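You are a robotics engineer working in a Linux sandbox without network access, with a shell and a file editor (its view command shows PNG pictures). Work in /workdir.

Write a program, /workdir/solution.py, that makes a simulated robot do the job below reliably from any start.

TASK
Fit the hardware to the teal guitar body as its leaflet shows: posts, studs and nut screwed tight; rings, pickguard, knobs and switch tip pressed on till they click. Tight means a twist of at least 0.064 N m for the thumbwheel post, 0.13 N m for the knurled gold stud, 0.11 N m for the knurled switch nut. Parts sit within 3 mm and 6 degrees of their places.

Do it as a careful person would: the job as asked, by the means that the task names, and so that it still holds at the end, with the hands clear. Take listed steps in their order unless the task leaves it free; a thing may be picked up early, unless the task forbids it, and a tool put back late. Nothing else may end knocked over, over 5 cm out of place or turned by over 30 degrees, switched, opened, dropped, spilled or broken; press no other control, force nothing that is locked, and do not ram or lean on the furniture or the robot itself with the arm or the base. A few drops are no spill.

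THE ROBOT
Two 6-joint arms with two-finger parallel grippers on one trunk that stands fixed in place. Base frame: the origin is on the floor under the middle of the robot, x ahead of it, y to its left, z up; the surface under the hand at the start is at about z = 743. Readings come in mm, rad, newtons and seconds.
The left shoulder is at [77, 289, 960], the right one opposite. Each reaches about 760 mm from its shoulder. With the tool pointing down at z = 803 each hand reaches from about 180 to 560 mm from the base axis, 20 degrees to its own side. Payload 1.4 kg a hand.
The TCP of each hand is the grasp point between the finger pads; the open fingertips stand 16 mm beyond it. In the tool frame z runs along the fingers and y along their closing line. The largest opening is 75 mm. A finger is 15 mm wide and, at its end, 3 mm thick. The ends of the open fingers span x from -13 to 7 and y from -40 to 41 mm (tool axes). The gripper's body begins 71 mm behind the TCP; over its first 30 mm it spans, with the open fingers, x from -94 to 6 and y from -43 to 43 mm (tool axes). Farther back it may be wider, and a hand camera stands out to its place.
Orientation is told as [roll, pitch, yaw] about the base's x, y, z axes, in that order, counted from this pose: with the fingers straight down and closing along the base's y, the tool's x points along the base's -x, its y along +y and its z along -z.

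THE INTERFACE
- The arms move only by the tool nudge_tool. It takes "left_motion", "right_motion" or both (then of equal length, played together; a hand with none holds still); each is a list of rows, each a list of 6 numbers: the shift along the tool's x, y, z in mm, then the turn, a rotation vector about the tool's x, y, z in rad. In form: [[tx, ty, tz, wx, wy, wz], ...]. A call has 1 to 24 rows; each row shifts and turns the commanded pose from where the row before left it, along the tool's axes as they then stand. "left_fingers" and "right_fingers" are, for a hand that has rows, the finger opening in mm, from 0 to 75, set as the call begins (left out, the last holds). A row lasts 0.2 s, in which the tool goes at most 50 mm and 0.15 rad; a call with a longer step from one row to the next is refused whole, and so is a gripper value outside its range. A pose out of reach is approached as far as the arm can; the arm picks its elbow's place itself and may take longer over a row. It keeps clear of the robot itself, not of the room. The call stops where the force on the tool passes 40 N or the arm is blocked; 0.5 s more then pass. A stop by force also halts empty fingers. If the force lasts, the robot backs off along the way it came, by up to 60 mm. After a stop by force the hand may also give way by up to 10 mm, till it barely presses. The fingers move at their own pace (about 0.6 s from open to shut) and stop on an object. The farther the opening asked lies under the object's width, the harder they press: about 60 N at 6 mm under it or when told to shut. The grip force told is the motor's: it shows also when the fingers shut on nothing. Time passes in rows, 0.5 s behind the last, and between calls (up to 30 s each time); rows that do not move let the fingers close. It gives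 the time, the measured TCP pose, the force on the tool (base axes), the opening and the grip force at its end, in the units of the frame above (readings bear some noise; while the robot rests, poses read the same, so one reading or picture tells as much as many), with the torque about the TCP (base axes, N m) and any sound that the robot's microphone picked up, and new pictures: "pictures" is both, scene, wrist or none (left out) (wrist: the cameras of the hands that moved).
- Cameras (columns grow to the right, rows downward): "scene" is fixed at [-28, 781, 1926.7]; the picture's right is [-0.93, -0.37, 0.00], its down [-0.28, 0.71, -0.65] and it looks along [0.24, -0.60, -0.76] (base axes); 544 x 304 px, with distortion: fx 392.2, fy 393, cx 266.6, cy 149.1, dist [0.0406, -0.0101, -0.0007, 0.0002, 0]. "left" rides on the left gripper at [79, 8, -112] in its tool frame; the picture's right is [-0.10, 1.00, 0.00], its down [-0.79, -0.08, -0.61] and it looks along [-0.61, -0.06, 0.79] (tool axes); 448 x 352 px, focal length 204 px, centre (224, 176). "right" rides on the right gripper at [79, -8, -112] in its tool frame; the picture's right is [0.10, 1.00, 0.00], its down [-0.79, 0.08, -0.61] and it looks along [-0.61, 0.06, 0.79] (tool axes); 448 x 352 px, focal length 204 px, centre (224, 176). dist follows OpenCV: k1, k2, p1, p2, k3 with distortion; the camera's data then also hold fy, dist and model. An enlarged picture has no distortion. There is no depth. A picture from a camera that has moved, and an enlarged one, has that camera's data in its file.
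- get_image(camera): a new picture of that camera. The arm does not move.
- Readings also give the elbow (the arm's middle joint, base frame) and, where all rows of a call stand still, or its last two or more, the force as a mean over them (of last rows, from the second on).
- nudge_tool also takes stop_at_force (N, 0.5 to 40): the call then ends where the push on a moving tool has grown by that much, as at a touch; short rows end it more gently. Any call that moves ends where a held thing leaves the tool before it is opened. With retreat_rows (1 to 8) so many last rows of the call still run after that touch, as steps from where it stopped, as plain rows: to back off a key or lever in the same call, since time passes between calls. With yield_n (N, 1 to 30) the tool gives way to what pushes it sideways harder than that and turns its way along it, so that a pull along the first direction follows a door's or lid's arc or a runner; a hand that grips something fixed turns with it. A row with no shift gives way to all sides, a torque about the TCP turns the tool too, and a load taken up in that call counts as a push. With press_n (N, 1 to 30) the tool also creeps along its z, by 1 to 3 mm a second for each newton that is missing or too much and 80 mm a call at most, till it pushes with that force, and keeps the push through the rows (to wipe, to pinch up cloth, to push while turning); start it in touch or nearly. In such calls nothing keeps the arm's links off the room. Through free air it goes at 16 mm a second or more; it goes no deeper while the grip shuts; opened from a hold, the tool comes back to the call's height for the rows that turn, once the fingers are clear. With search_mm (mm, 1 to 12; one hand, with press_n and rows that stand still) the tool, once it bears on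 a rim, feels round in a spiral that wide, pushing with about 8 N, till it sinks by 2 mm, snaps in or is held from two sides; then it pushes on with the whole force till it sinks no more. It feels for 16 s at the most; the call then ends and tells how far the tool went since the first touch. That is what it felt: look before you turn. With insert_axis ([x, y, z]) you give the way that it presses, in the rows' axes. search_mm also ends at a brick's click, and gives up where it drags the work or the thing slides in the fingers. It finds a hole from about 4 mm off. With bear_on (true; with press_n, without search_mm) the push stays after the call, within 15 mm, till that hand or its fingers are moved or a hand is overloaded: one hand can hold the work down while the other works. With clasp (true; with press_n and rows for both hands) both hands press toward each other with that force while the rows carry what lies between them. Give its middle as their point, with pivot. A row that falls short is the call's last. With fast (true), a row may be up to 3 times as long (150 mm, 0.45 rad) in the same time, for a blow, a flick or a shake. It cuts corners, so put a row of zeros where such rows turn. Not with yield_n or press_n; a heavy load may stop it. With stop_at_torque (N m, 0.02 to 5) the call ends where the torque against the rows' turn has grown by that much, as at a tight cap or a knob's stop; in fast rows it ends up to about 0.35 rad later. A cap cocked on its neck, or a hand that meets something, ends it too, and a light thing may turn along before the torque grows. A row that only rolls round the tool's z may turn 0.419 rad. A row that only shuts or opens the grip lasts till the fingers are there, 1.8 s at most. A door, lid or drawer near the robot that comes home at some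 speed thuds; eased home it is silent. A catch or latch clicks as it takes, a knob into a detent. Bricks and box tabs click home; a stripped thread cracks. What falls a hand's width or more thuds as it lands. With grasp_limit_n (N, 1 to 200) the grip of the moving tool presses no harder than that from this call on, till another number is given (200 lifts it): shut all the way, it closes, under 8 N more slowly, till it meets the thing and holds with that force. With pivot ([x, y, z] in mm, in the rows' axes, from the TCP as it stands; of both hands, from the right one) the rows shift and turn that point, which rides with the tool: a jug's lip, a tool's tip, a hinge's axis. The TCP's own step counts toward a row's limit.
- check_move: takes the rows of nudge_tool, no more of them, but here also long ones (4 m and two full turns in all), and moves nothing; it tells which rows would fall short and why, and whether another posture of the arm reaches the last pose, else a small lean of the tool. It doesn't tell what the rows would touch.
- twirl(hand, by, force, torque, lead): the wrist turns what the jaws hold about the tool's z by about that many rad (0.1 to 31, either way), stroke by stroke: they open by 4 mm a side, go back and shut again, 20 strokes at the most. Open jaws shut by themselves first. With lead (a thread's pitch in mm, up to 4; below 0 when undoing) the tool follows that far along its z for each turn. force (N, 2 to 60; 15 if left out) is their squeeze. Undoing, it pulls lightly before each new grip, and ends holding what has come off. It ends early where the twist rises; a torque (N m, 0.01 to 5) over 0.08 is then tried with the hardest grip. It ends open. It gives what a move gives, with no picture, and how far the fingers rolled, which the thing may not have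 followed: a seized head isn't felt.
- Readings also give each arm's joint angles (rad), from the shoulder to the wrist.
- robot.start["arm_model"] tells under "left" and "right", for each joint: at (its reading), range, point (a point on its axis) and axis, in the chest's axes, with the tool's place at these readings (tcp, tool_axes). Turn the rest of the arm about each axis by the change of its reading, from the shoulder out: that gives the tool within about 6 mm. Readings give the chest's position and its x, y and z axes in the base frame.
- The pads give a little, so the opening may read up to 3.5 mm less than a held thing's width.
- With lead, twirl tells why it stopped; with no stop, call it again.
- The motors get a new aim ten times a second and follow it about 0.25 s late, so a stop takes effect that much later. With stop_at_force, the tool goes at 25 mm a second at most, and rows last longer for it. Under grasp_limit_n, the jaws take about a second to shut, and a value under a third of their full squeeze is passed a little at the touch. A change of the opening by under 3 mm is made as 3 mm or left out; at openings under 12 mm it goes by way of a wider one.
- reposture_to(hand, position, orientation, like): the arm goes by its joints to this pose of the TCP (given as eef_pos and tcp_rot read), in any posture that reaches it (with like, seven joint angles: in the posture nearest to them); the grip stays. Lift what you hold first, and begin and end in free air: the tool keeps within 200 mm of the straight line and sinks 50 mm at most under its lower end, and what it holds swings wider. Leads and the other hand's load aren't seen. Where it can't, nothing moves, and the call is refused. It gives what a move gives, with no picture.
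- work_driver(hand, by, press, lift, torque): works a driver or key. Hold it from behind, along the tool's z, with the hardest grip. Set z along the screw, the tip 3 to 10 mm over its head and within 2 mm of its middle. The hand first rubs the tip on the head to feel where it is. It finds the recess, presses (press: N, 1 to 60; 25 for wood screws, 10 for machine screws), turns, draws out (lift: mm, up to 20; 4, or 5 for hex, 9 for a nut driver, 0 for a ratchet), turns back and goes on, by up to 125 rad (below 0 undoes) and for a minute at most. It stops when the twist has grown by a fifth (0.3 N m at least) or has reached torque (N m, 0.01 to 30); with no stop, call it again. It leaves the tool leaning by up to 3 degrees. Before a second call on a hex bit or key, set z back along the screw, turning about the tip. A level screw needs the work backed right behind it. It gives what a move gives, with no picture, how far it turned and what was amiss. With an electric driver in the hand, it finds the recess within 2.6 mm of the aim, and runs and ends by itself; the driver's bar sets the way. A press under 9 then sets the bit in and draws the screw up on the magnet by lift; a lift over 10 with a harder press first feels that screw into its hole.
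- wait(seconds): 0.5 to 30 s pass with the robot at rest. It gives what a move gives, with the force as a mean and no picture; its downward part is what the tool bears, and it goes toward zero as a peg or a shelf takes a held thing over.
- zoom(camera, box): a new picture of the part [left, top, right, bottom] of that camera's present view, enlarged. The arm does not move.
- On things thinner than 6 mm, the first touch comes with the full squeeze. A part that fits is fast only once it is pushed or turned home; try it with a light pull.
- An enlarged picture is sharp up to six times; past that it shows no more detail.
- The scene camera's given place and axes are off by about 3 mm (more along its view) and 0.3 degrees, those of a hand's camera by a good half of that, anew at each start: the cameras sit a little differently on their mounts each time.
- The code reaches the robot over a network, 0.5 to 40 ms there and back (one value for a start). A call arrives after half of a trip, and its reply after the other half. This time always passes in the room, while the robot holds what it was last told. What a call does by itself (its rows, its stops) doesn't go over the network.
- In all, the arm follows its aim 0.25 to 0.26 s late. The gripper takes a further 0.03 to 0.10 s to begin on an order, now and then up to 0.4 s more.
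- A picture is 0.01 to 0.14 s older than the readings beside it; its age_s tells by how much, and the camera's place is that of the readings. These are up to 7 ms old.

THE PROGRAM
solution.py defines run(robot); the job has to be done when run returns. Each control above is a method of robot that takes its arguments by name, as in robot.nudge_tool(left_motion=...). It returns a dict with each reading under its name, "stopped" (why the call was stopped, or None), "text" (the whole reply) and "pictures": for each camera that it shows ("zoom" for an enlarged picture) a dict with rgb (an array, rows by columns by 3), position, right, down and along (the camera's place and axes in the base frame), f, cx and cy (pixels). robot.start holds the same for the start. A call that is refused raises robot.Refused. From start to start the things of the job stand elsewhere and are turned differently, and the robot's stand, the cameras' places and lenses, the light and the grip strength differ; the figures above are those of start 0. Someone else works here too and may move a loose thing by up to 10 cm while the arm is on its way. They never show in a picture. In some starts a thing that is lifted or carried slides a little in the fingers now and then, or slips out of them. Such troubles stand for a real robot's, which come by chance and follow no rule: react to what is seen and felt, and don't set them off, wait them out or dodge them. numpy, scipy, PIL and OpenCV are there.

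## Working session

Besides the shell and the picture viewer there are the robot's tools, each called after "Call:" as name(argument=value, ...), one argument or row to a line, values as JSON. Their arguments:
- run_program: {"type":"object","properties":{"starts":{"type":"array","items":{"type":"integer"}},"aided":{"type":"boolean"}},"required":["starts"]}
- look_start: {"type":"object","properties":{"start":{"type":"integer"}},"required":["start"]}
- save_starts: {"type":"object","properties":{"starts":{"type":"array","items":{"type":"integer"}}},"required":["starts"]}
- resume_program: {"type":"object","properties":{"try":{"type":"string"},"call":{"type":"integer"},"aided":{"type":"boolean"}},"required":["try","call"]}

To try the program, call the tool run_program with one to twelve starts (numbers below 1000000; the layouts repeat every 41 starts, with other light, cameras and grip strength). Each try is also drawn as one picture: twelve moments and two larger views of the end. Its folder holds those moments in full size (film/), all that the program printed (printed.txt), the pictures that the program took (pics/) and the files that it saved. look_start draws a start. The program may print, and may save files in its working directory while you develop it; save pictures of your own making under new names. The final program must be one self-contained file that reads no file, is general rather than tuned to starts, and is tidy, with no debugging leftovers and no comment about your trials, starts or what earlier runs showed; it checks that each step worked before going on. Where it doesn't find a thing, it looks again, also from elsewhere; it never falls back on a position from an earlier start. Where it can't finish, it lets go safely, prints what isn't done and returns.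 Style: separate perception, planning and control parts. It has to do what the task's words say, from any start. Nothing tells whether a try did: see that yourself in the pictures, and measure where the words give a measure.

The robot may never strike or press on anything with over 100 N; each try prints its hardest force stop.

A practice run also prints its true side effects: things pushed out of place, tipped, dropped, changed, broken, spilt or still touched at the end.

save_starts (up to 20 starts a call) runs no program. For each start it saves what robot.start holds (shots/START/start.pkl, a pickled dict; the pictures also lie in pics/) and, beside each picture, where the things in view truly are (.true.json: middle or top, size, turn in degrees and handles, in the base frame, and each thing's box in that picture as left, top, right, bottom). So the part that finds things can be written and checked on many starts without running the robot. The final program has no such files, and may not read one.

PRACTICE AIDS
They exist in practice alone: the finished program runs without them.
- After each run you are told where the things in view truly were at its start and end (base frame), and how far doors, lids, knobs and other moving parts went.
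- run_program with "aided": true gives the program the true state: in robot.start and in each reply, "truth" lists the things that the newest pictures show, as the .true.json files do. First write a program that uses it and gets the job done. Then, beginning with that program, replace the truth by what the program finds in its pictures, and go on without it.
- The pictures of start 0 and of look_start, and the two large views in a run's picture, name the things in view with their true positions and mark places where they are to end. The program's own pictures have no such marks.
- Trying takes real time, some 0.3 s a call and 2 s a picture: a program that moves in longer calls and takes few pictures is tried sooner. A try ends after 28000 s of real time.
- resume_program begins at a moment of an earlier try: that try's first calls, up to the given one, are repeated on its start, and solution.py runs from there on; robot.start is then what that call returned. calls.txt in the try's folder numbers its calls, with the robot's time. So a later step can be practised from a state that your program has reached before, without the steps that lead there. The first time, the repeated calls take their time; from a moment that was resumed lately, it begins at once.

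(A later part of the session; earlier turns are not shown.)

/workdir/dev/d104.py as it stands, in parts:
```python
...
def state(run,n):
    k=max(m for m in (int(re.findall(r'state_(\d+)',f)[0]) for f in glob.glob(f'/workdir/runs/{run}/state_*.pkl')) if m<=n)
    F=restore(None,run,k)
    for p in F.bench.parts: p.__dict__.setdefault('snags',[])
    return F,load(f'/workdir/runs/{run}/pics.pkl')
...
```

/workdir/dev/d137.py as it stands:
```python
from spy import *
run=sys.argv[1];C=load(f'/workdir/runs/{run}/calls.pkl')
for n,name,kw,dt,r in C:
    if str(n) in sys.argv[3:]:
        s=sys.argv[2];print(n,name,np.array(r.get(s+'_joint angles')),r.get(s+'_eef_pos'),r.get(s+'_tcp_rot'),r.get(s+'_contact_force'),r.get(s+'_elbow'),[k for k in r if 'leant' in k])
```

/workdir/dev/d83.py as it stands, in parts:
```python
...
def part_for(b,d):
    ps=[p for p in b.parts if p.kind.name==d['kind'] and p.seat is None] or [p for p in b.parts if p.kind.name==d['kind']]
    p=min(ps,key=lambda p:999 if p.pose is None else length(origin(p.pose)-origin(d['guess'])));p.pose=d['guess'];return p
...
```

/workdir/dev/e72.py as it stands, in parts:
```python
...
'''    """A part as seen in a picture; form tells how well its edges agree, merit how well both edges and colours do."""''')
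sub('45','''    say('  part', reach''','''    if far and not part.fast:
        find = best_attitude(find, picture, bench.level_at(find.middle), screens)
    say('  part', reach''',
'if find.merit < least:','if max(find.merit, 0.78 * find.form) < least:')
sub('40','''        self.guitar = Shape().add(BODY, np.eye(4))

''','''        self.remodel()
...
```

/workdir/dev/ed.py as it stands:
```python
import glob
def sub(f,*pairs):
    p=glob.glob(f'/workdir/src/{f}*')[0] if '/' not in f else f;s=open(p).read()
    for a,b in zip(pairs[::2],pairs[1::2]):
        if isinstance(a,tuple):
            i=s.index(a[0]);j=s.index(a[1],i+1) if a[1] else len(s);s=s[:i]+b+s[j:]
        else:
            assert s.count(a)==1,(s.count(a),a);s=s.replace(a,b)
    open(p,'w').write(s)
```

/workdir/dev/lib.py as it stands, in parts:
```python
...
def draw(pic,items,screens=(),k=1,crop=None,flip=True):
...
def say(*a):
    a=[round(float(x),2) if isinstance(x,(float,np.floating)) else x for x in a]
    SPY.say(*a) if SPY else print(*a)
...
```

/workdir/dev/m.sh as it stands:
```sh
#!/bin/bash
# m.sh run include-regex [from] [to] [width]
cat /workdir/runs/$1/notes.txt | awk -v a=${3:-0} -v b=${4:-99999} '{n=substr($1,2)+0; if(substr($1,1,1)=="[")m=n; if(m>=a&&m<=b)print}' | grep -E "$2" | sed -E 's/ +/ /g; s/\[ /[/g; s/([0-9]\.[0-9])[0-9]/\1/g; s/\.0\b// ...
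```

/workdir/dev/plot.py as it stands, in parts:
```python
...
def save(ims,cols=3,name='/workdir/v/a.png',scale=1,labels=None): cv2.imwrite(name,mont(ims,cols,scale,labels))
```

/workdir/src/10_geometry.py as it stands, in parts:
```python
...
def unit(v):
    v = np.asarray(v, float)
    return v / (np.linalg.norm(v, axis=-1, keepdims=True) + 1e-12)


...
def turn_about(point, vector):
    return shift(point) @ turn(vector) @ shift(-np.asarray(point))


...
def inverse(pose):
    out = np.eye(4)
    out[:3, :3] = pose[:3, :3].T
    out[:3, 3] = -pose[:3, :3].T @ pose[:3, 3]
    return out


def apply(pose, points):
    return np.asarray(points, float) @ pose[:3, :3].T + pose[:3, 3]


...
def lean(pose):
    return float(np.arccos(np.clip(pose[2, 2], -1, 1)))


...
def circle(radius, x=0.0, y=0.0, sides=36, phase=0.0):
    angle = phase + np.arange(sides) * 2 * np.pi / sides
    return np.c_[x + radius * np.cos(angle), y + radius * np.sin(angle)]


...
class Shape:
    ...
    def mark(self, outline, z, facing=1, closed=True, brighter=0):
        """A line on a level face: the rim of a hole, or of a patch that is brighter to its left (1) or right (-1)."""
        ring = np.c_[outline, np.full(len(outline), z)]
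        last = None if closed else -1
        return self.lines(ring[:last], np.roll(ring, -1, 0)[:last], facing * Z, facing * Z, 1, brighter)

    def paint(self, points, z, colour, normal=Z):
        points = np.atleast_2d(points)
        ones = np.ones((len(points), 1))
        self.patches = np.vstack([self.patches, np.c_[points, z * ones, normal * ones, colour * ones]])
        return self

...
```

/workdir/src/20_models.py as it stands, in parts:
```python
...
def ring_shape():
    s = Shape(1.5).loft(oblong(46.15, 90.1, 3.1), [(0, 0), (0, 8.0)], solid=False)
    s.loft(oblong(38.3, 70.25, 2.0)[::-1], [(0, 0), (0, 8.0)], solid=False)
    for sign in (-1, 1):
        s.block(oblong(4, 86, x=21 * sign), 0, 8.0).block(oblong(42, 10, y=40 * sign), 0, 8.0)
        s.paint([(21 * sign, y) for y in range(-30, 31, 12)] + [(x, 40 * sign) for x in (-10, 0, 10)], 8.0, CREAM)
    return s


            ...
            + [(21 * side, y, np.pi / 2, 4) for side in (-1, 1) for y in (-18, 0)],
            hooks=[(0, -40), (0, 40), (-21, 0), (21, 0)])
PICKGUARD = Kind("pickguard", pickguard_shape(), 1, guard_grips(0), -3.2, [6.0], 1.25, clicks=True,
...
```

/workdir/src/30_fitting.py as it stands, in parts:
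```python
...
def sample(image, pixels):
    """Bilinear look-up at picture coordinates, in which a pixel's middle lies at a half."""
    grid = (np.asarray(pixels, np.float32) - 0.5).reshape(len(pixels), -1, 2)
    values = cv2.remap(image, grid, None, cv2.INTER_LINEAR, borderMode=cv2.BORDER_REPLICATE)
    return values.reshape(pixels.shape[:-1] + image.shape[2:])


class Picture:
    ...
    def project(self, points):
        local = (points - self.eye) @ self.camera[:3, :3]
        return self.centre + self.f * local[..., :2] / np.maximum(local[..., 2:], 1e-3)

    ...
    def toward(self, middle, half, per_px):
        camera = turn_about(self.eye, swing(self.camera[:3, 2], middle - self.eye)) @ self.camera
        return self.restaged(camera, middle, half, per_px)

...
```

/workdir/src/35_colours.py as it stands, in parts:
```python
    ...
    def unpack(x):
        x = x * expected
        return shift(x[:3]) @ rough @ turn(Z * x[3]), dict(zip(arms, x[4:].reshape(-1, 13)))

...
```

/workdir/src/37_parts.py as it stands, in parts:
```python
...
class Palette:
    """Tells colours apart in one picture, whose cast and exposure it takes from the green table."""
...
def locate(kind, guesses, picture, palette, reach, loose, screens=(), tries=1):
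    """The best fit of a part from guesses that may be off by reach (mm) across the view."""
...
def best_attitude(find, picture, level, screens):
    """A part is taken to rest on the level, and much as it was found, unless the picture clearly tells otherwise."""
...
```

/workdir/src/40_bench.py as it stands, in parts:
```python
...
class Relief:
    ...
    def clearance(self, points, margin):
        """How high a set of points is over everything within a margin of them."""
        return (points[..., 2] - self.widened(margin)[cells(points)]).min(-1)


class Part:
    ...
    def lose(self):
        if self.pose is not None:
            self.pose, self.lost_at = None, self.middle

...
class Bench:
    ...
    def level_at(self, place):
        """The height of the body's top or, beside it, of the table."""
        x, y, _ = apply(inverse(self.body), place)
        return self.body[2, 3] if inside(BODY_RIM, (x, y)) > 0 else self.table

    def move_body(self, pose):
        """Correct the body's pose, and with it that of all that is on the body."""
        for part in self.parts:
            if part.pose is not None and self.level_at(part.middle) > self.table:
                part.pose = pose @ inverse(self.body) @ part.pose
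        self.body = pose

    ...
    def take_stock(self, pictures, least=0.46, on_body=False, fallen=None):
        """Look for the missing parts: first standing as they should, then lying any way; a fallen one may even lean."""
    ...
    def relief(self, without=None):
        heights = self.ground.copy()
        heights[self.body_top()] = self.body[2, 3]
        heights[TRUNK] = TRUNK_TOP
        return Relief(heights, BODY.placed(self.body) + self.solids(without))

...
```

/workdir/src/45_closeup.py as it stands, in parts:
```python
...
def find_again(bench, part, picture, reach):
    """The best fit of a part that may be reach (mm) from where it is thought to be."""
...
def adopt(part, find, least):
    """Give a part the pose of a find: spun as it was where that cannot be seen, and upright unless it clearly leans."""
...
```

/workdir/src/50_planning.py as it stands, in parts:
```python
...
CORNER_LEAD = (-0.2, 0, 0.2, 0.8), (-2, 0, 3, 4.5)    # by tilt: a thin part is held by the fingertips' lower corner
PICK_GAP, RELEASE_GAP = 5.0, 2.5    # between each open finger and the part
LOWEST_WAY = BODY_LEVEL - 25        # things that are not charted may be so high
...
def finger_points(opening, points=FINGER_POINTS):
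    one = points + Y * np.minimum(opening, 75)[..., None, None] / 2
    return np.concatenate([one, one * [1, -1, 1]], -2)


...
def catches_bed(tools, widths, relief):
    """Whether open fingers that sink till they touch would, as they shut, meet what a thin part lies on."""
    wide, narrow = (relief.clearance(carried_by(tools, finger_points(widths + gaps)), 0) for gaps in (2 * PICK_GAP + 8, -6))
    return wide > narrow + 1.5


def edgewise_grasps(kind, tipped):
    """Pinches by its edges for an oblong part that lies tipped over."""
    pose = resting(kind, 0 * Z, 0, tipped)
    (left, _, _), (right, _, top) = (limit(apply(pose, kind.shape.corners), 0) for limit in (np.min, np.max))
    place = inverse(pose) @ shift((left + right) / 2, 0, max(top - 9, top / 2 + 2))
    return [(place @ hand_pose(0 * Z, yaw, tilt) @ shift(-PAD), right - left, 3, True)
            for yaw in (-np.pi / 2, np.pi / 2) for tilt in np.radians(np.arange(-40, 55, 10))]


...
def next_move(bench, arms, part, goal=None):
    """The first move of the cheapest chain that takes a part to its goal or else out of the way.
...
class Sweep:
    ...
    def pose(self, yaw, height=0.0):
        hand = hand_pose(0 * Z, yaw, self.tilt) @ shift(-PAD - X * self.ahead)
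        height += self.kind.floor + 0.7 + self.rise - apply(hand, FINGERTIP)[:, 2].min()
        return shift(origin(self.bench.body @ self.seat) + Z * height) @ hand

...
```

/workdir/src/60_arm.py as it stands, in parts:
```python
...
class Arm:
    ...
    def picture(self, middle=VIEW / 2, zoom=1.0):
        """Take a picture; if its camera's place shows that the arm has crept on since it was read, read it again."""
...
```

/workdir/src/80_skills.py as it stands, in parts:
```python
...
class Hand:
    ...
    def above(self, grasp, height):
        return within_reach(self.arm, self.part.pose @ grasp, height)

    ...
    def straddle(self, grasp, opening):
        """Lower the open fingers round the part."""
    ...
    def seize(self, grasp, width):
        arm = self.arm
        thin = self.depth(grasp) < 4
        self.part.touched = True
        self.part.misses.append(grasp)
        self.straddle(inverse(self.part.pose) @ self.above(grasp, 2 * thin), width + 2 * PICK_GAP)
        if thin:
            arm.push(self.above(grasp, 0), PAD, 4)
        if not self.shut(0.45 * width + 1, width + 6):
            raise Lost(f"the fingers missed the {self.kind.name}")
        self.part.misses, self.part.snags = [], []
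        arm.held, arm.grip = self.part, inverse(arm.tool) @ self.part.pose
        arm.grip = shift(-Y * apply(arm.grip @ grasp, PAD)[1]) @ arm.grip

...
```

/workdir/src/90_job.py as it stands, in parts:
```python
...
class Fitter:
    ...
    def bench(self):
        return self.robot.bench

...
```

```bash
cd /workdir; cat src/37_parts.py src/45_closeup.py | head -c 22000
```

```text
# =====================================================================================================
# PERCEPTION 3: finding the parts
# =====================================================================================================

# For each colour, its range in redness, blueness and brightness (logarithms, against the table's green).
COLOUR_RANGES = np.array([
    [(-0.08, 0.08), (-0.14, 0.09), (-1.5, 0.6)], [(0.20, 0.37), (-0.17, 0.07), (-0.3, 2)],
    [(0.33, 0.53), (-2.0, -0.42), (-1.3, 2)], [(0.54, 2.0), (-2.0, -0.35), (-1.3, 2)],
    [(0.15, 0.34), (0.04, 0.30), (-4, -0.45)], [(0.15, 0.33), (0.05, 0.30), (-0.1, 2)],
    [(-3, -0.12), (0.10, 2), (-2, 2)]], np.float32)
COLOUR_BLUR = np.array([0.05, 0.08, 0.25], np.float32)


class Palette:
    """Tells colours apart in one picture, whose cast and exposure it takes from the green table."""

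    def __init__(self, picture):
        shades = self.shades(picture.pyramid[2].reshape(-1, 3))
        green = (np.abs(shades[:, :2] + [0.2, 0.24]) < [0.11, 0.15]).all(1)
        usual = np.array([-0.18, -0.23, np.log(125)], np.float32)
        self.green = np.median(shades[green], axis=0) if green.mean() > 0.06 else usual

    @staticmethod
    def shades(rgb):
        return np.concatenate([chroma(rgb), np.log(np.float32(rgb[..., 1:2]) + 8)], -1)

    def __call__(self, rgb):
        """How well each pixel goes with each colour, from 0 to 1."""
        shades = (self.shades(rgb) - self.green)[..., None, :]
        beyond = (shades - np.clip(shades, COLOUR_RANGES[..., 0], COLOUR_RANGES[..., 1])) / COLOUR_BLUR
        likeness = np.exp(-(beyond ** 2).sum(-1))
        likeness[..., CREAM] = np.maximum(likeness[..., CREAM], 0.8 * (rgb[..., :2].min(-1) > 235))
        return likeness


class Find:
    """A part as seen in a picture; form tells how well its edges agree, merit how well both edges and colours do."""

    def __init__(self, kind, sighting, picture, palette, screens=()):
        self.kind, self.pose, self.support = kind, sighting.pose, sighting.support
        self.middle = apply(self.pose, kind.shape.middle)
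        spots, colours = kind.shape.patches_from(self.pose, picture.eye, [*screens, *picture.hand])
        shown = picture.shows(spots)
        share = sighting.seen / max(kind.shape.outline_from(self.pose, picture.eye)[2].sum(), 1)
        self.hue = 0.72
        if shown.sum() > 2:
            likeness = palette(sample(picture.smooth, picture.project(spots[shown])))
            self.hue = likeness[np.arange(len(likeness)), colours[shown]].mean()
        self.evidence, outline = sighting.evidence(picture.eye)
        self.form = min(self.support, 0.55 + self.evidence / outline, 0.3 + 1.3 * sighting.weakest) * min(0.5 + share / 1.6, 1)
        if kind in HUMBUCKERS and lean(self.pose) > 1.1 and self.hue < 0.45:    # only its gold foot tells its ends apart
            self.form, self.evidence = self.form / 2, self.evidence - outline / 2
        self.merit = self.form * (0.55 + 0.45 * min(self.hue / 0.8, 1))


def resting(kind, place, yaw=0.0, tipped=0.0):
    """The pose of a part that rests on a level surface, its middle over a place on it."""
    pose = turn(Z * yaw) @ turn(Y * tipped)
    return shift(place - np.r_[apply(pose, kind.shape.middle)[:2], apply(pose, kind.shape.corners)[:, 2].min()]) @ pose


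def locate(kind, guesses, picture, palette, reach, loose, screens=(), tries=1):
    """The best fit of a part from guesses that may be off by reach (mm) across the view."""
    shape = kind.shape
    middle = apply(guesses[0], shape.middle)
    if picture.depth(middle) < 40:
        return Find(kind, Sighting(guesses[0]), picture, palette)
    grain = 0.35 + shape.radius / 55
    coarse, fine = (picture.toward(middle, shape.radius + reach + 4, per_px) for per_px in (grain, grain / 2))
    field, colours = EdgeField(coarse, 1), palette(coarse.rgb)
    slid = sorted((field.slide(shape, guess, screens, reach, colours) for guess in guesses), key=lambda s: -s[0])
    finds = []
    for _, guess in slid[:tries]:
        sighting = fit(shape, guess, [fine], screens, loose, (6, 3, 2))
        if picture.f / picture.depth(middle) > 2.5 / grain:
            sharp = fit(shape, sighting.pose, [picture], screens, loose, (4, 3), anchor=guess)
            sighting.pose = sharp.pose
        finds.append(Find(kind, sighting, picture, palette, screens))
    return max(finds, key=lambda find: find.merit)


def variations(kind, pose, yaws=(), leans=()):
    """A pose, and others turned about the vertical or leaning all ways."""
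    middle = apply(pose, kind.shape.middle)
    turns = [Z * yaw * sign for yaw in yaws for sign in (-1, 1) if kind.folds or lean(pose) > 0.2]
    turns += [np.r_[way, 0] for angle in leans for way in circle(angle, sides=8)]
    return [pose] + [turn_about(middle, vector) @ pose for vector in turns]


def clearly_better(find, other):
    return find.evidence > other.evidence + 0.12 * abs(other.evidence) + 2


def at_rest(find, picture, level, screens, tipped):
    """The best fit, in the direction of a find, of the same part resting on a level, tipped by an angle."""
    kind = find.kind
    rise = apply(resting(kind, 0 * Z, 0, tipped), kind.shape.middle)[2]
    place = picture.on_level(picture.project(find.middle), level + rise) - Z * rise
    count = 2 if kind.folds and tipped else 20 if 0 < tipped < 3 else 1
    yaws = np.arctan2(-find.pose[0, 1], find.pose[1, 1]) + np.arange(count) * 2 * np.pi / count
    guesses = [resting(kind, place, yaw, tipped) for yaw in yaws]
    return locate(kind, guesses, picture, Palette(picture), 10, (3, 0.1 if tipped else (0.015, 0.015, 0.1)), screens, 2)


def best_attitude(find, picture, level, screens):
    """A part is taken to rest on the level, and much as it was found, unless the picture clearly tells otherwise."""
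    angles = sorted([0, *find.kind.lying], key=lambda tipped: abs(tipped - lean(find.pose)))
    usual, *others = [at_rest(find, picture, level, screens, tipped) for tipped in angles]
    say('  attitude', [(round(lean(r.pose), 1), round(r.support, 2), round(max(r.evidence, -999))) for r in (find, usual, *others)])  #D
    for rival in (max(others, key=lambda each: each.evidence, default=usual), find):
        usual = rival if clearly_better(rival, usual) else usual
    return usual


def stencil(kind, pose, per_px):
    """A part's shadow from above as a filter that answers 1 to its colour within and none around."""
    size = 2 * int((kind.shape.radius + 8) / per_px) + 1
    mask = np.zeros((size, size), np.uint8)
    for solid in kind.shape.solids:
        corners = apply(pose, solid.corners)[:, :2] * [1, -1] / per_px + size // 2
        cv2.fillConvexPoly(mask, cv2.convexHull(np.int32(corners.round())), 1)
    if kind.shape.bore and lean(pose) < 0.1:
        cv2.circle(mask, (size // 2,) * 2, int(kind.shape.bore / per_px), 0, -1)
    rim = cv2.dilate(mask, None, iterations=3) - cv2.dilate(mask, None)
    return np.float32(mask / mask.sum() - 0.7 * rim / rim.sum())


def likely_places(kind, view, paint, allowed, level, tipped):
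    """Poses at which the view from above has a patch of paint with a part's outline; the rims of vast patches come last."""
    per_px = (view.eye[2] - level) / view.f
    steps = 1 if not (kind.folds or tipped) else 12 if not kind.folds else 32
    yaws = (np.arange(steps) * 2 * np.pi / steps)[:steps // (kind.folds or 1)]
    scores = np.array([cv2.filter2D(paint, -1, stencil(kind, resting(kind, 0 * Z, yaw, tipped), per_px)) for yaw in yaws])
    best, poses = np.float32(scores.max(0) * allowed), []
    rise = apply(resting(kind, 0 * Z, 0, tipped), kind.shape.middle)[2] * 1.2
    ways = (0, np.pi) if kind.folds and 0 < tipped < 3 else (0,)
    _, labels, patches, _ = cv2.connectedComponentsWithStats(np.uint8(paint > 0.85))
    vast = (patches[labels, cv2.CC_STAT_AREA] * per_px ** 2 > 9000) & (labels > 0)
    best = np.where(vast, (best - 0.27) / 2.5, best - 0.27)
    for _ in range(8):
        _, score, _, (column, row) = cv2.minMaxLoc(best)
        if score <= 0:
            break
        place = view.on_level([column + 0.5, row + 0.5], level + rise) - Z * rise
        poses += [resting(kind, place, yaws[scores[:, row, column].argmax()] + way, tipped) for way in ways]
        cv2.circle(best, (column, row), int(0.75 * kind.shape.radius / per_px + 3), 0, -1)
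    return poses


def search_on(host, kind, picture):
    """The best fit of a part that stands on another one, from which only its edges may tell it."""
    guess = resting(kind, np.r_[host.middle[:2], host.corners[:, 2].max()])
    view = picture.from_above(origin(guess), host.kind.shape.radius + kind.shape.radius, 0.6)
    pose = EdgeField(view, 1).slide(kind.shape, guess, (), host.kind.shape.radius)[1]
    return locate(kind, [pose], picture, Palette(picture), 3, ((6, 6, 0.3), 0.015))


def search_tumbled(kind, picture, place, screens):
    """The best fits of an oblong part that may lean any way on something within a hand's width of a place."""
    shape, palette = kind.shape, Palette(picture)
    coarse, finer = (picture.toward(place, 75 + shape.radius, per_px) for per_px in (2.2, 1.1))
    field, colours = EdgeField(coarse, 1), palette(coarse.rgb)
    fits = []
    for angle in np.arange(0.22, 1.6, 0.22):
        turns = product(circle(angle, sides=round(26 * np.sin(angle))), np.arange(18) * np.pi / 18)
        poses = [shift(place) @ turn(np.r_[way, 0]) @ turn(Z * yaw) @ shift(-shape.middle) for way, yaw in turns]
        slid = sorted((field.slide(shape, pose, (), 75, colours) for pose in poses), key=lambda s: -s[0])
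        fits += [fit(shape, pose, [finer], screens, (15, 0.2), (5, 3, 2)) for _, pose in slid[:8]]
    finds = sorted((Find(kind, each, finer, palette, screens) for each in fits), key=lambda find: -find.merit)
    return [locate(kind, [find.pose], picture, palette, 2, (8, 0.1), screens) for find in finds[:10]]


def search(kinds, picture, level, wanted, screens=(), toppled=False):
    """All that looks like one of these parts on a level; wanted tells for places on it whether to look there."""
    palette = Palette(picture)
    corners = picture.on_level([(0, 0), (1, 0), (0, 1), (1, 1)] * picture.size, level)
    corners = np.clip(corners, [100, -900, level], [950, 900, level])
    view = picture.from_above((corners.min(0) + corners.max(0)) / 2, np.ptp(corners, axis=0)[:2] / 2 + 10, 2.0)
    colours = palette(view.rgb)
    allowed = view.filled & wanted(view.on_level(np.dstack(np.meshgrid(*map(np.arange, view.size))), level))
    strange = (1 - colours[..., [GREEN, TEAL]].max(-1)) * view.without(screens)
    finds = []
    for kind in kinds:
        paint = np.float32(np.maximum(colours[..., kind.colours].max(-1), 0.8 * toppled * strange) * view.filled)
        for tipped in [0, *kind.lying] if toppled else [0]:
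            for pose in likely_places(kind, view, paint, allowed, level, tipped):
                guesses = variations(kind, pose, (0.06, 0.12, 0.2) if kind.folds else (0.25, 0.5, np.pi / 2, np.pi),
                                     (0.3, 0.6) if toppled and not tipped else ())
                if kind is PICKGUARD:
                    guesses += [shift(unit(picture.eye - origin(pose)) * 15) @ guess for guess in guesses]
                finds.append(locate(kind, guesses, picture, palette, 5 + kind.shape.radius / 6,
                                    ((6, 6, 2), 0.2 if toppled else (0.015, 0.015, 0.2)), screens, 1 + toppled))
    return [find for find in finds if find.merit > 0.42]
# =====================================================================================================
# PERCEPTION 5: close looks with a hand's camera
# =====================================================================================================

def find_again(bench, part, picture, reach):
    """The best fit of a part that may be reach (mm) from where it is thought to be."""
    kind, far, screens = part.kind, reach > 6, bench.around(part, part.middle)
    guesses = variations(kind, part.pose, (0.06,) * far)
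    find = locate(kind, guesses, picture, Palette(picture), reach, (4, 0.05) if far else (1.5, 0.03), screens)
    if find.merit < 0.7 and not far:
        unmoved = locate(kind, guesses, picture, Palette(picture), 0, (1.5, 0.03), screens)
        find = max(find, unmoved, key=lambda each: each.merit)
    return best_attitude(find, picture, bench.level_at(find.middle), screens) if far and not part.fast else find


def adopt(part, find, least):
    """Give a part the pose of a find: spun as it was where that cannot be seen, and upright unless it clearly leans."""
    kind, pose = part.kind, find.pose
    say('  part', 'sup', find.support, 'hue', find.hue, 'merit', find.merit, 'moved', find.middle - part.middle, 'lean', lean(find.pose), 'z', find.pose[2, 3])  #D
    if max(find.merit, 0.78 * find.form) < least:
        raise Lost(f"the {kind.name} is not where it was")
    if lean(pose) * kind.shape.radius < 1.0:
        pose = turn_about(find.middle, swing(pose[:3, 2], Z)) @ pose
    spin = heading(inverse(pose) @ part.pose)
    part.pose = pose @ turn(Z * (spin - wrap(spin, 2 * np.pi / kind.folds) if kind.folds else spin))


def sight_part(arm, bench, part, reach, least):
    picture = arm.picture_of(part.corners, reach + 8)
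    find = find_again(bench, part, picture, reach)
    keep('part', picture, kind=part.kind.name, pose=find.pose, guess=part.pose, tool=arm.tool, reach=reach)  #D
    adopt(part, find, least)


def sight_grip(arm, loose=0.5, screens=()):
    """Measure how the held part sits in the fingers, where it may have slid or turned; return the picture."""
    kind = arm.held.kind
    if arm.empty:
        raise Lost(f"the {kind.name} has slipped out of the fingers")
    picture, tool = arm.picture_of(apply(arm.tool @ arm.grip, kind.shape.corners), 7), arm.tool
    axes = np.kron(np.eye(2), tool[:3, :3])
    prior = axes @ np.diag((loose * np.array([1, 0.6, 1, 0.015, 0.05, 0.015])) ** -2) @ axes.T
    per_mm = picture.f / 145
    reaches = [round(reach * per_mm) for reach in (3, 1.6, 0.9) if reach < 2 * loose] + [4, 3]
    sighting = fit(kind.shape, tool @ arm.grip, [picture], screens, prior, reaches)
    if sighting.support < 0.75:
        pairs = [pair for pair in product(np.arange(-4, 5) * 0.12, repeat=2) if 0 in pair or sighting.support < 0.5]
        guesses = [tool @ turn_about(PAD, Y * droop) @ turn_about(PAD, arm.grip[:3, 2] * spin) @ arm.grip for droop, spin in pairs]
        slid = locate(kind, guesses, picture, Palette(picture), 9, prior * (loose / 4) ** 2, screens, 3)
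        slid = fit(kind.shape, slid.pose, [picture], screens, prior, reaches)
        say('  slid?', sighting.support, slid.support)  #D
        if slid.support > sighting.support + 0.08:
            sighting = slid
    say('  grip', 'sup', sighting.support, 'change', six(inverse(arm.grip) @ inverse(tool) @ sighting.pose), 'y', apply(inverse(tool) @ sighting.pose, kind.shape.middle))  #D
    keep('grip', picture, kind=kind.name, pose=sighting.pose, guess=tool @ arm.grip, tool=tool)  #D
    if sighting.support < 0.25:
        raise Trouble(f"it is not clear how the {kind.name} sits in the fingers")
    arm.grip, arm.held.pose = inverse(tool) @ sighting.pose, sighting.pose
    return picture


def sight_body(arm, bench, place, loose, close=(), screens=()):
    """Measure the body's pose round a place on it."""
    picture = arm.picture_of(apply(bench.body, [place]), 75)
    guess = bench.body
    if loose > 2:
        guess = EdgeField(picture, 150 / picture.f).slide(bench.guitar, guess, screens, 3 * loose)[1]
    level = turn_about(apply(guess, place), swing(guess[:3, 2], Z)) @ guess
    sighting = fit(bench.guitar, guess, [picture], screens, (loose, (0.006, 0.006, 0.02)), (9, 5, 3), level, place)
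    if close:
        sighting = fit(bench.guitar, sighting.pose, [picture, *close], screens, (loose, (0.006, 0.006, 0.02)), (3,), level, place)
    say('  body', 'sup', sighting.support, 'moved', apply(sighting.pose, place) - apply(bench.body, place), np.degrees(rotvec(sighting.pose @ inverse(level))))  #D
    keep('body', picture, pose=sighting.pose, guess=guess, tool=arm.tool)  #D
    if sighting.support < 0.35:
        raise Trouble("the body is not where it was")
    bench.move_body(sighting.pose)


def sight_seated(arm, bench, part, seat, loose):
    """Look at a part that was let go in its seat; it is on the seat's axis unless the picture clearly tells otherwise."""
    kind = part.kind
    picture = arm.picture_of(part.corners, 5 * loose + 8)
    sight_body(arm, bench, origin(seat), loose, [picture], part.solids)
    home = bench.body @ seat
    highest = np.clip((inverse(home) @ part.pose)[2, 3], kind.rest, kind.entries[0] - 3) + 4
    guesses = [home @ shift(Z * height) for height in np.arange(0, highest, 1.5)]
    find = locate(kind, guesses, picture, Palette(picture), 0, ((0.5, 0.5, 1.5), 0.02), bench.around(part, part.middle), 2)
    say('  seated', find.support, six(inverse(bench.body @ seat) @ find.pose))  #D
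    if find.support < 0.6 and not part.fast:
        astray = find_again(bench, part, picture, 5 * loose)
        find = astray if astray.support > find.support + 0.2 else find
    keep('seated', picture, kind=kind.name, pose=find.pose, guess=part.pose, tool=arm.tool, home=bench.body @ seat)  #D
    adopt(part, find, 0.3 if part.fast else 0.4)
```

View /workdir/v/a.png

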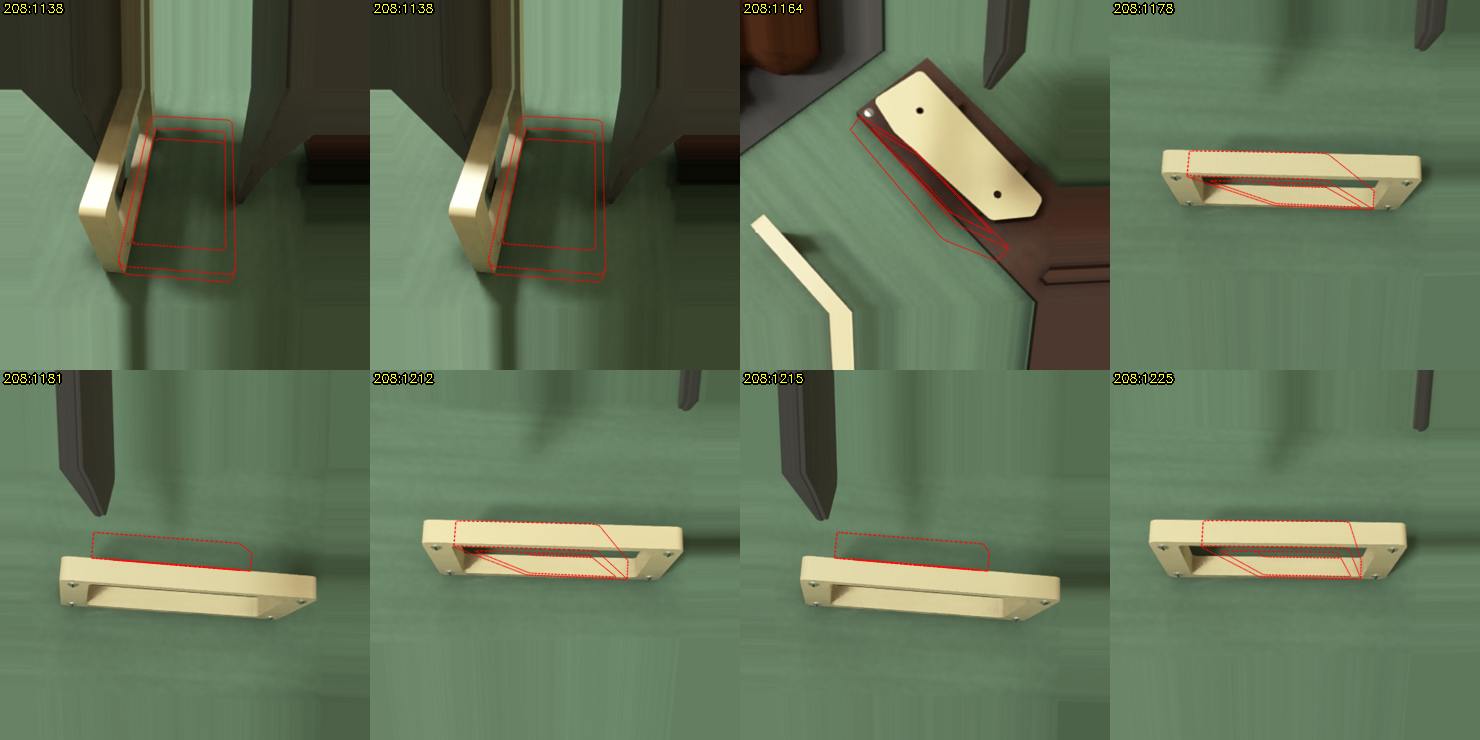

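```bash
cd /workdir/dev; ./m.sh 044_start208 "." 1128 1141 140 | head -c 1800;  python d137.py 044_start208 right 1128 1130 1132 1133 1134 1135 1136 1137 1139 1140 | cut -c1-190
```

```text
[1128 1415s] settle 0 [-1.8 -0 -1.7 0 0.1 -0] 1
[1129 1415s] settle 1 [3.6 -0 1.4 0 -1.1 0.1] 1.9
[1130 1416s] settle 2 [0.7 -0 1.3 0 -0.5 -0] 0.5
[1131 1416s] part sup 0.9 hue 0.9 merit 0.9 moved [0.5 0 0.7] lean 0 z 739.9
[1131 1416s] take 12.2 [1.2 -0 2] [2.5 -0.7 -2.6]
[1132 1417s] settle 0 [-4.8 -0 -6.2 -0 0.9 0] 8.6
[1133 1418s] settle 1 [-1.1 -0 -4.5 -0 0.1 0] 5.7
[1134 1419s] settle 2 [2.6 -0 1.5 -0 -0.8 0] 2.8
[1135 1420s] settle 3 [3.4 -0 1.5 -0 -1 0] 3.2
[1136 1420s] settle 4 [-1.1 -0 -0.7 -0 0 0] 1.2
[1138 1421s] part sup 0.2 hue 0.3 merit 0.1 moved [2.4 0.5 -0. ] lean 0 z 739.9
[1138 1421s] TROUBLE the pickup ring is not where it was [('fit_part', 117), ('set_in', 92), ('fetch', 178), ('take', 109), ('seize', 99), (
1128 nudge_tool [ 0.04  0.76  0.    1.61  0.71  1.51 -1.6 ] [492.5, -315.5, 774.7] [-0.059, -0.054, 1.651] [0.3, 0.1, 0.7] [262.2, -290.9, 1151.1] []
1130 nudge_tool [ 0.04  0.77  0.    1.61  0.72  1.52 -1.6 ] [491.2, -317.0, 772.6] [-0.051, -0.053, 1.648] [2.5, -0.7, -2.6] [263.0, -292.0, 1150.0] []
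1132 nudge_tool [ 0.04  0.78  0.    1.61  0.68  1.51 -1.6 ] [495.7, -317.7, 767.6] [-0.074, -0.056, 1.644] [0.7, 0.3, 3.6] [265.1, -292.0, 1147.9] []
1133 nudge_tool [ 0.04  0.78  0.    1.61  0.69  1.51 -1.6 ] [492.1, -317.4, 766.1] [-0.057, -0.054, 1.644] [-1.6, 0.0, 2.4] [266.0, -291.8, 1147.1] []
1134 nudge_tool [ 0.04  0.8   0.    1.61  0.69  1.51 -1.6 ] [488.6, -317.9, 759.8] [-0.04, -0.056, 1.643] [0.8, 0.0, 0.8] [269.0, -291.9, 1143.9] []
1135 nudge_tool [ 0.04  0.8   0.    1.61  0.7   1.51 -1.6 ] [488.8, -318.0, 760.9] [-0.04, -0.054, 1.642] [-1.7, -0.5, -1.1] [267.8, -292.2, 1144.8] []
1136 nudge_tool [ 0.04  0.79  0.    1.61  0.68  1.51 -1.6 ] [493.6, -317.6, 763.5] [-0.061, -0.054, 1.644] [2.0, -0.5, -0.3] [266.8, -291.8, 1146.1] []
1137 nudge_tool [ 0.04  0.79  0.    1.62  0.67  1.51 -1.61] [491.3, -317.0, 760.9] [-0.058, -0.052, 1.649] [-1.1, -0.7, 0.3] [266.9, -290.9, 1146.0] []
1139 nudge_tool [ 0.04  0.79  0.    1.62  0.67  1.51 -1.6 ] [491.3, -316.9, 760.8] [-0.057, -0.054, 1.65] [-0.9, 1.4, 0.1] [266.9, -290.9, 1146.0] []
1140 nudge_tool [ 0.04  0.71  0.    1.58  0.8   1.51 -1.6 ] [491.9, -316.8, 801.7] [-0.056, -0.054, 1.65] [-0.5, 0.0, -1.0] [252.1, -292.0, 1160.0] []
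```

```bash
cd /workdir/dev; cat > e141.py <<'E'
from ed import *
sub('20','''            hooks=[(0, -40), (0, 40), (-21, 0), (21, 0)])''','''            lying=[90], hooks=[(0, -40), (0, 40), (-21, 0), (21, 0)])''',
'''        s.paint([(21 * sign, y)''','''        s.mark(circle(2.0, -18, 40 * sign, 12), 8.2).mark(circle(2.0, 18, 40 * sign, 12), 8.2)
        s.paint([(21 * sign, y)''')
sub('50','PICK_GAP, RELEASE_GAP = 5.0, 2.5    # between each open finger and the part','WIDE_GAP, PICK_GAP, RELEASE_GAP = 9.0, 5.0, 2.5    # between each open finger and the part',
'(2 * PICK_GAP + 8, -6)','(2 * WIDE_GAP, -6)',
'def edgewise_grasps','''def picking_opening(tool, width, relief):
    """The fingers open wider for a part where that brings them no nearer to anything else."""
    wide, narrow = width + 2 * WIDE_GAP, width + 2 * PICK_GAP
    rooms = [relief.clearance(apply(tool, finger_points(opening)), margin) for opening, margin in ((wide, 6), (narrow, 0))]
    return wide if rooms[0] > rooms[1] - 1 else narrow


def edgewise_grasps''')
sub('80','''        self.straddle(inverse(self.part.pose) @ self.above(grasp, 2 * thin), width + 2 * PICK_GAP)''','''        pose = self.above(grasp, 2 * thin)
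        self.straddle(inverse(self.part.pose) @ pose, picking_opening(pose, width, self.bench.relief(self.part)))''')
E
python e141.py; cat > d144.py <<'E'
from d104 import *; from plot import *
run='044_start208';F,P=state(run,1160);b=F.bench;ims=[]
g=[e for e in P if e['n']<=1132 and e['tag']=='part'][-1];p=part_for(b,g);p.pose=g['pose'];p.touched=True
q=unpack(g['pic']).toward(p.middle,55,.22);ims.append(draw(q,[(RING.shape,p.pose)],k=1))
d=[d for d in P if d['n']<=1161 and d['tag']=='again'][-1];p.lose();b.move_body(d['G']);t=time.time();b.take_stock([unpack(d['pic'])],.7,True,p);print(time.time()-t,p.pose[:3,2])
for n in (1178,1181):
    d=[d for d in P if d['n']<=n and d['tag']=='part'][-1];q=unpack(d['pic']);f=find_again(b,p,q,18);adopt(p,f,0);print(p.pose[:3,2])
    f2=locate(RING,[turn_about(p.middle,Z*np.pi)@p.pose],q,Palette(q),3,(3,.05));print(f.merit,f.evidence,f2.merit,f2.evidence)
    ims.append(draw(q.toward(p.middle,55,.22),[(RING.shape,p.pose)],k=1))
save(ims,3)
m=next_move(b,F.robot.arms,p,b.body@STEPS[10][1])
E
python d144.py 2>&1 | cut -c1-250 | head -c 3000
```

```text
  assigned pickup ring 0.91 [ 516.03 -459.76  746.63] 0.04
1.2449588775634766 [ 0.04 -0.01  1.  ]
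  attitude [(0.1, 0.04, -287), (0.0, 0.04, -302), (1.6, 0.05, -197)]
  part sup 0.05 hue 0.72 merit 0.04 moved [-18.38  10.49  17.01] lean 1.56 z 763.61
[1.   0.04 0.01]
0.04298416698471297 -197.15522821142326 0.03789383335790841 -248.3829705008976
  attitude [(1.6, 0.19, -138), (1.6, 0.2, -135), (0.0, 0.05, -242)]
  part sup 0.2 hue 0.72 merit 0.19 moved [-21.48  -3.63   0.24] lean 1.57 z 763.89
[ 1.    0.07 -0.  ]
0.18805047274905448 -135.2161350263025 0.18009513067171817 -138.91503557215043
plan pickup ring n 127 total inf pick inf put inf left w 46.1 tilt 1.51 3.14 side 1.0 0.0 lean 1.57 0.0 from [ 472.17 -453.16  763.89] to 0 [467.35 -32.93 787.73] mins [ inf 2.82]
plan pickup ring n 120 total 27.66 pick 3.34 put 3.45 right w 10.0 tilt -0.09 0.26 side -0.05 0.0 lean 1.57 1.22 from [ 472.17 -453.16  763.89] to 2 [ 435.06 -306.    766.37] mins [ inf 2.82]
```

```bash
cd /workdir/dev; sed -i 's/p=part_for(b,g);/p=max((x for x in b.parts if x.kind is RING),key=lambda x:x.middle[0]);/' d144.py; python d144.py 2>&1 | cut -c1-250 | head -c 3000
```

```text
  assigned pickup ring 0.89 [ 454.35 -326.71  762.9 ] 1.57
15.757652282714844 [ 1.  0. -0.]
  attitude [(1.6, 0.84, 162), (1.6, 0.84, 163), (0.0, 0.16, -240)]
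  part sup 0.84 hue 0.72 merit 0.8 moved [-0.56  0.62  0.04] lean 1.57 z 762.94
[ 1.  0. -0.]
0.8032666214676453 163.20858211900995 0.7821741361668889 160.44229134461057
  attitude [(1.6, 0.86, 141), (1.6, 0.85, 141), (0.0, 0.16, -200)]
  part sup 0.85 hue 0.72 merit 0.81 moved [-1.18  0.38  0.12] lean 1.58 z 763.1
[ 1.    0.   -0.01]
0.8126789451183279 140.7424266681085 0.7995591474792793 140.10332453574986
plan pickup ring n 121 total inf pick inf put inf left w 46.1 tilt 0.39 3.14 side 1.0 0.0 lean 1.58 0.0 from [ 448.61 -325.72  763.1 ] to 0 [467.35 -32.93 787.73] mins [inf 1.5]
plan pickup ring n 120 total 27.45 pick 1.5 put 5.07 right w 8.0 tilt 0.0 0.0 side -0.01 0.34 lean 1.58 1.22 from [ 448.61 -325.72  763.1 ] to 2 [ 435.06 -306.    766.37] mins [inf 1.5]
```

View /workdir/v/a.png

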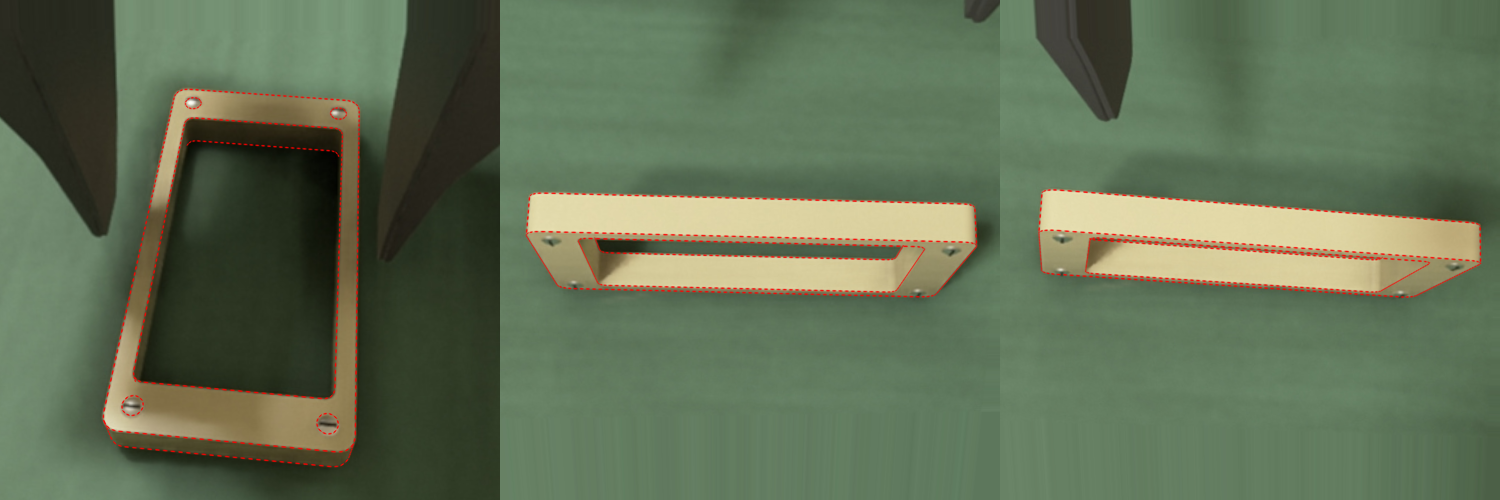

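```bash
cd /workdir/dev; cat > e142.py <<'E'
from ed import *
sub('20','''        s.mark(circle(2.0, -18, 40 * sign, 12), 8.2).mark(circle(2.0, 18, 40 * sign, 12), 8.2)
''','')
sub('45','def find_again','''def right_way_round(pose, before, picture):
    """The pose of a ring on edge whose top is the face with the screw heads or, if no face shows, the same as before."""
    slant = unit(apply(inverse(pose), picture.eye) - RING.shape.middle)[2]
    correct = pose[:3, 2] @ before[:3, 2] > 0
    if abs(slant) > 0.15:
        lines = [(x, y + along, 8 * (slant > 0)) for x in (-18, 18) for y in (-40, 40) for along in np.linspace(-2.5, 2.5, 11)]
        shades = np.log(sample(picture.smooth, picture.project(apply(pose, lines)))[:, 0] + 8.0).reshape(4, -1)
        say('  screws', slant, np.ptp(shades, axis=1))  #D
        correct = (np.median(np.ptp(shades, axis=1)) > 0.09) == (slant > 0)
    return pose if correct else pose @ turn_about(RING.shape.middle, Y * np.pi)


def find_again''','''    return best_attitude(find, picture, bench.level_at(find.middle), screens) if far and not part.fast else find
''','''    if far and not part.fast:
        find = best_attitude(find, picture, bench.level_at(find.middle), screens)
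    if far and kind is RING and lean(find.pose) > 1.3:
        find.pose = right_way_round(find.pose, part.pose, picture)
    return find
''')
E
python e142.py; sed -i 's/for n in (1178,1181):/for n in (1178,1181,1187,1212,1215,1225):/' d144.py; python d144.py 2>&1 | grep -v attitude | cut -c1-250 | head -c 3000; cat d139.py | head -c 1500
```

```text
  assigned pickup ring 0.89 [ 454.34 -326.71  762.93] 1.57
17.671063661575317 [ 1.  0. -0.]
  screws 0.28 [0.28 0.28 0.2  0.3 ]
  part sup 0.84 hue 0.72 merit 0.8 moved [-0.55  0.62  0.01] lean 1.57 z 762.93
[-1. -0.  0.]
0.8033111631729296 163.25109253112666 0.8026949519495135 162.9245409614076
  screws 0.21 [0.21 0.26 0.34 0.31]
  part sup 0.85 hue 0.72 merit 0.81 moved [-1.18  0.38  0.12] lean 1.56 z 763.01
[-1.   -0.    0.01]
0.8130118768981516 140.90391136060353 0.8120940779355522 140.32263032795893
  screws 0.3 [0.3  0.34 0.14 0.21]
  part sup 0.82 hue 0.72 merit 0.79 moved [ 0.53 -0.03 -0.6 ] lean 1.57 z 762.45
[-1. -0.  0.]
0.786426785343118 159.30151900854875 0.7850426349646469 158.69977270336878
  screws 0.27 [0.31 0.27 0.22 0.28]
  part sup 0.84 hue 0.72 merit 0.81 moved [-0.27  0.15 -0.22] lean 1.57 z 762.23
[-1. -0.  0.]
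0.8059362993000281 162.97109046257387 0.8045143626304998 162.38372602582513
  screws -0.21 [0.26 0.21 0.29 0.27]
  part sup 0.85 hue 0.72 merit 0.81 moved [-0.49 -0.1   0.44] lean 1.56 z 762.64
[-1.   -0.01  0.01]
0.8124589211558532 141.05977329328596 0.8117340113964902 140.55559980996713
  screws 0.3 [0.37 0.33 0.15 0.22]
  part sup 0.83 hue 0.72 merit 0.79 moved [ 0.42 -0.44 -0.24] lean 1.57 z 762.43
[-1. -0.  0.]
0.789444534906752 161.08894639521907 0.7883788987760806 160.67421421623777
plan pickup ring n 121 total 18.07 pick 6.83 put 5.66 right w 10.0 tilt 0.96 -0.61 side -0.01 0.0 lean 1.57 0.0 from [ 456.8  -326.12  762.43] to 39 [ 420.   -306.    740.78] mins [inf 1.5]
plan pickup ring n 120 total 26.64 pick 4.25 put 4.52 right w 10.0 tilt 0.52 -0.58 side -0.01 0.0 lean 1.57 0.47 from [ 456.8  -326.12  762.43] to 42 [ 432.   -364.45  755.12] mins [inf 1.5]
from d104 import *
import lib
for st in sys.argv[1:]:
    F,D=state('041_start'+st,160);b=F.bench;P=[unpack(d['pic']) for d in [d for d in D if d['tag']=='survey'][:8]];del D
    old=[(p.kind,p.middle,lean(p.pose)) for p in b.parts if p.pose is not None]
    L=[];lib.say=lambda*a:L.append(a);n=Bench(b.body);t=time.time();n.take_stock(P)
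    d=[(min([(length(m-p.middle),abs(l-lean(p.pose))) for k,m,l in old if k is p.kind],default=(99,9)),p.kind.name) for p in n.parts if p.pose is not None]
    print(st,round(time.time()-t),'miss',[p.kind.name for p in n.missing],20-len(old),'diff',[(round(a),round(l,1),k) for (a,l),k in d if a>4 or l>.2],'low',[(a[1],round(float(a[2]),2)) for a in sorted(L,key=lambda a:a[2])[:2]],flush=True)
```

```bash
cd /workdir/dev; sed -i 's/axis=1)) > 0.09)/axis=1)) > 0.11)/' ../src/45_closeup.py; sed -i 's/041_start/044_start/' d139.py; (python d139.py 206 208 210 212 214 216 218 219 222 237 240 245 > /tmp/reg.txt 2>&1 &) ; for s in 240 212 206 210 222 218 219 214 245; do grep -E "TROUBLE" ../runs/044_start$s/notes.txt | sed -E "s/ [0-9]+s\] TROUBLE//; s/\('fit_part', [0-9]+\), //; s/\('set_in', [0-9]+\), //; s/[(),']//g; s/ [0-9]+( |\])/ /g; s/^/$s /; s/the commanded pose is now the measured one//" | cut -c1-170; done
```

```text
240 [958 the bridge cannot be put there as it is held [fetch put_down handiest 
240 [1458 the fingers do not get round the pickguard [fetch take seize straddle 
212 [1284 the fingers do not get round the pickguard [fetch take seize straddle 
206 [836 the left arm: stopped in row left hand: the held thing left the tool;  [fetch take lift rise glide follow play 
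206 [1364 the amber knob is not where it was [fetch take seize straddle sight sight_part adopt 
206 [1493 the fingers missed the switch plate [fetch take seize 
210 [806 the left arm: stopped in row left hand: the held thing left the tool;  [fetch take lift rise glide follow play 
210 [1433 the fingers missed the switch plate [fetch take seize 
210 [1504 the switch plate sticks on its way down [insert 
210 [1714 a pose is out of the left arms reach [insert enter glide line through 
222 [892 the left arm: stopped in row left hand: the held thing left the tool;  [bring travel move follow play 
222 [1613 the switch plate is not where it was [fetch approach approach sight sight_part adopt 
222 [1714 the fingers missed the switch nut [fetch take seize 
218 [461 a pose is out of the left arms reach [insert enter rub through 
218 [907 the bridge is not where it was [fetch approach approach sight sight_part adopt 
219 [632 the gold stud does not go in [insert enter 
214 [264 the thumbwheel post is not where it was [fetch approach approach sight sight_part adopt 
214 [1520 the pickup ring does not get to its place [fetch 
214 [1662 the pickguard cannot be put there as it is held [fetch put_down handiest 
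245 [1071 the bridge is not where it was [fetch approach approach sight sight_part adopt 
245 [1271 the silver humbucker is not where it was [fetch take seize straddle sight sight_part adopt 
245 [1294 the silver humbucker is not where it was [fetch take seize straddle sight sight_part adopt 
245 [2035 the switch plate sticks on its way down [insert 
```

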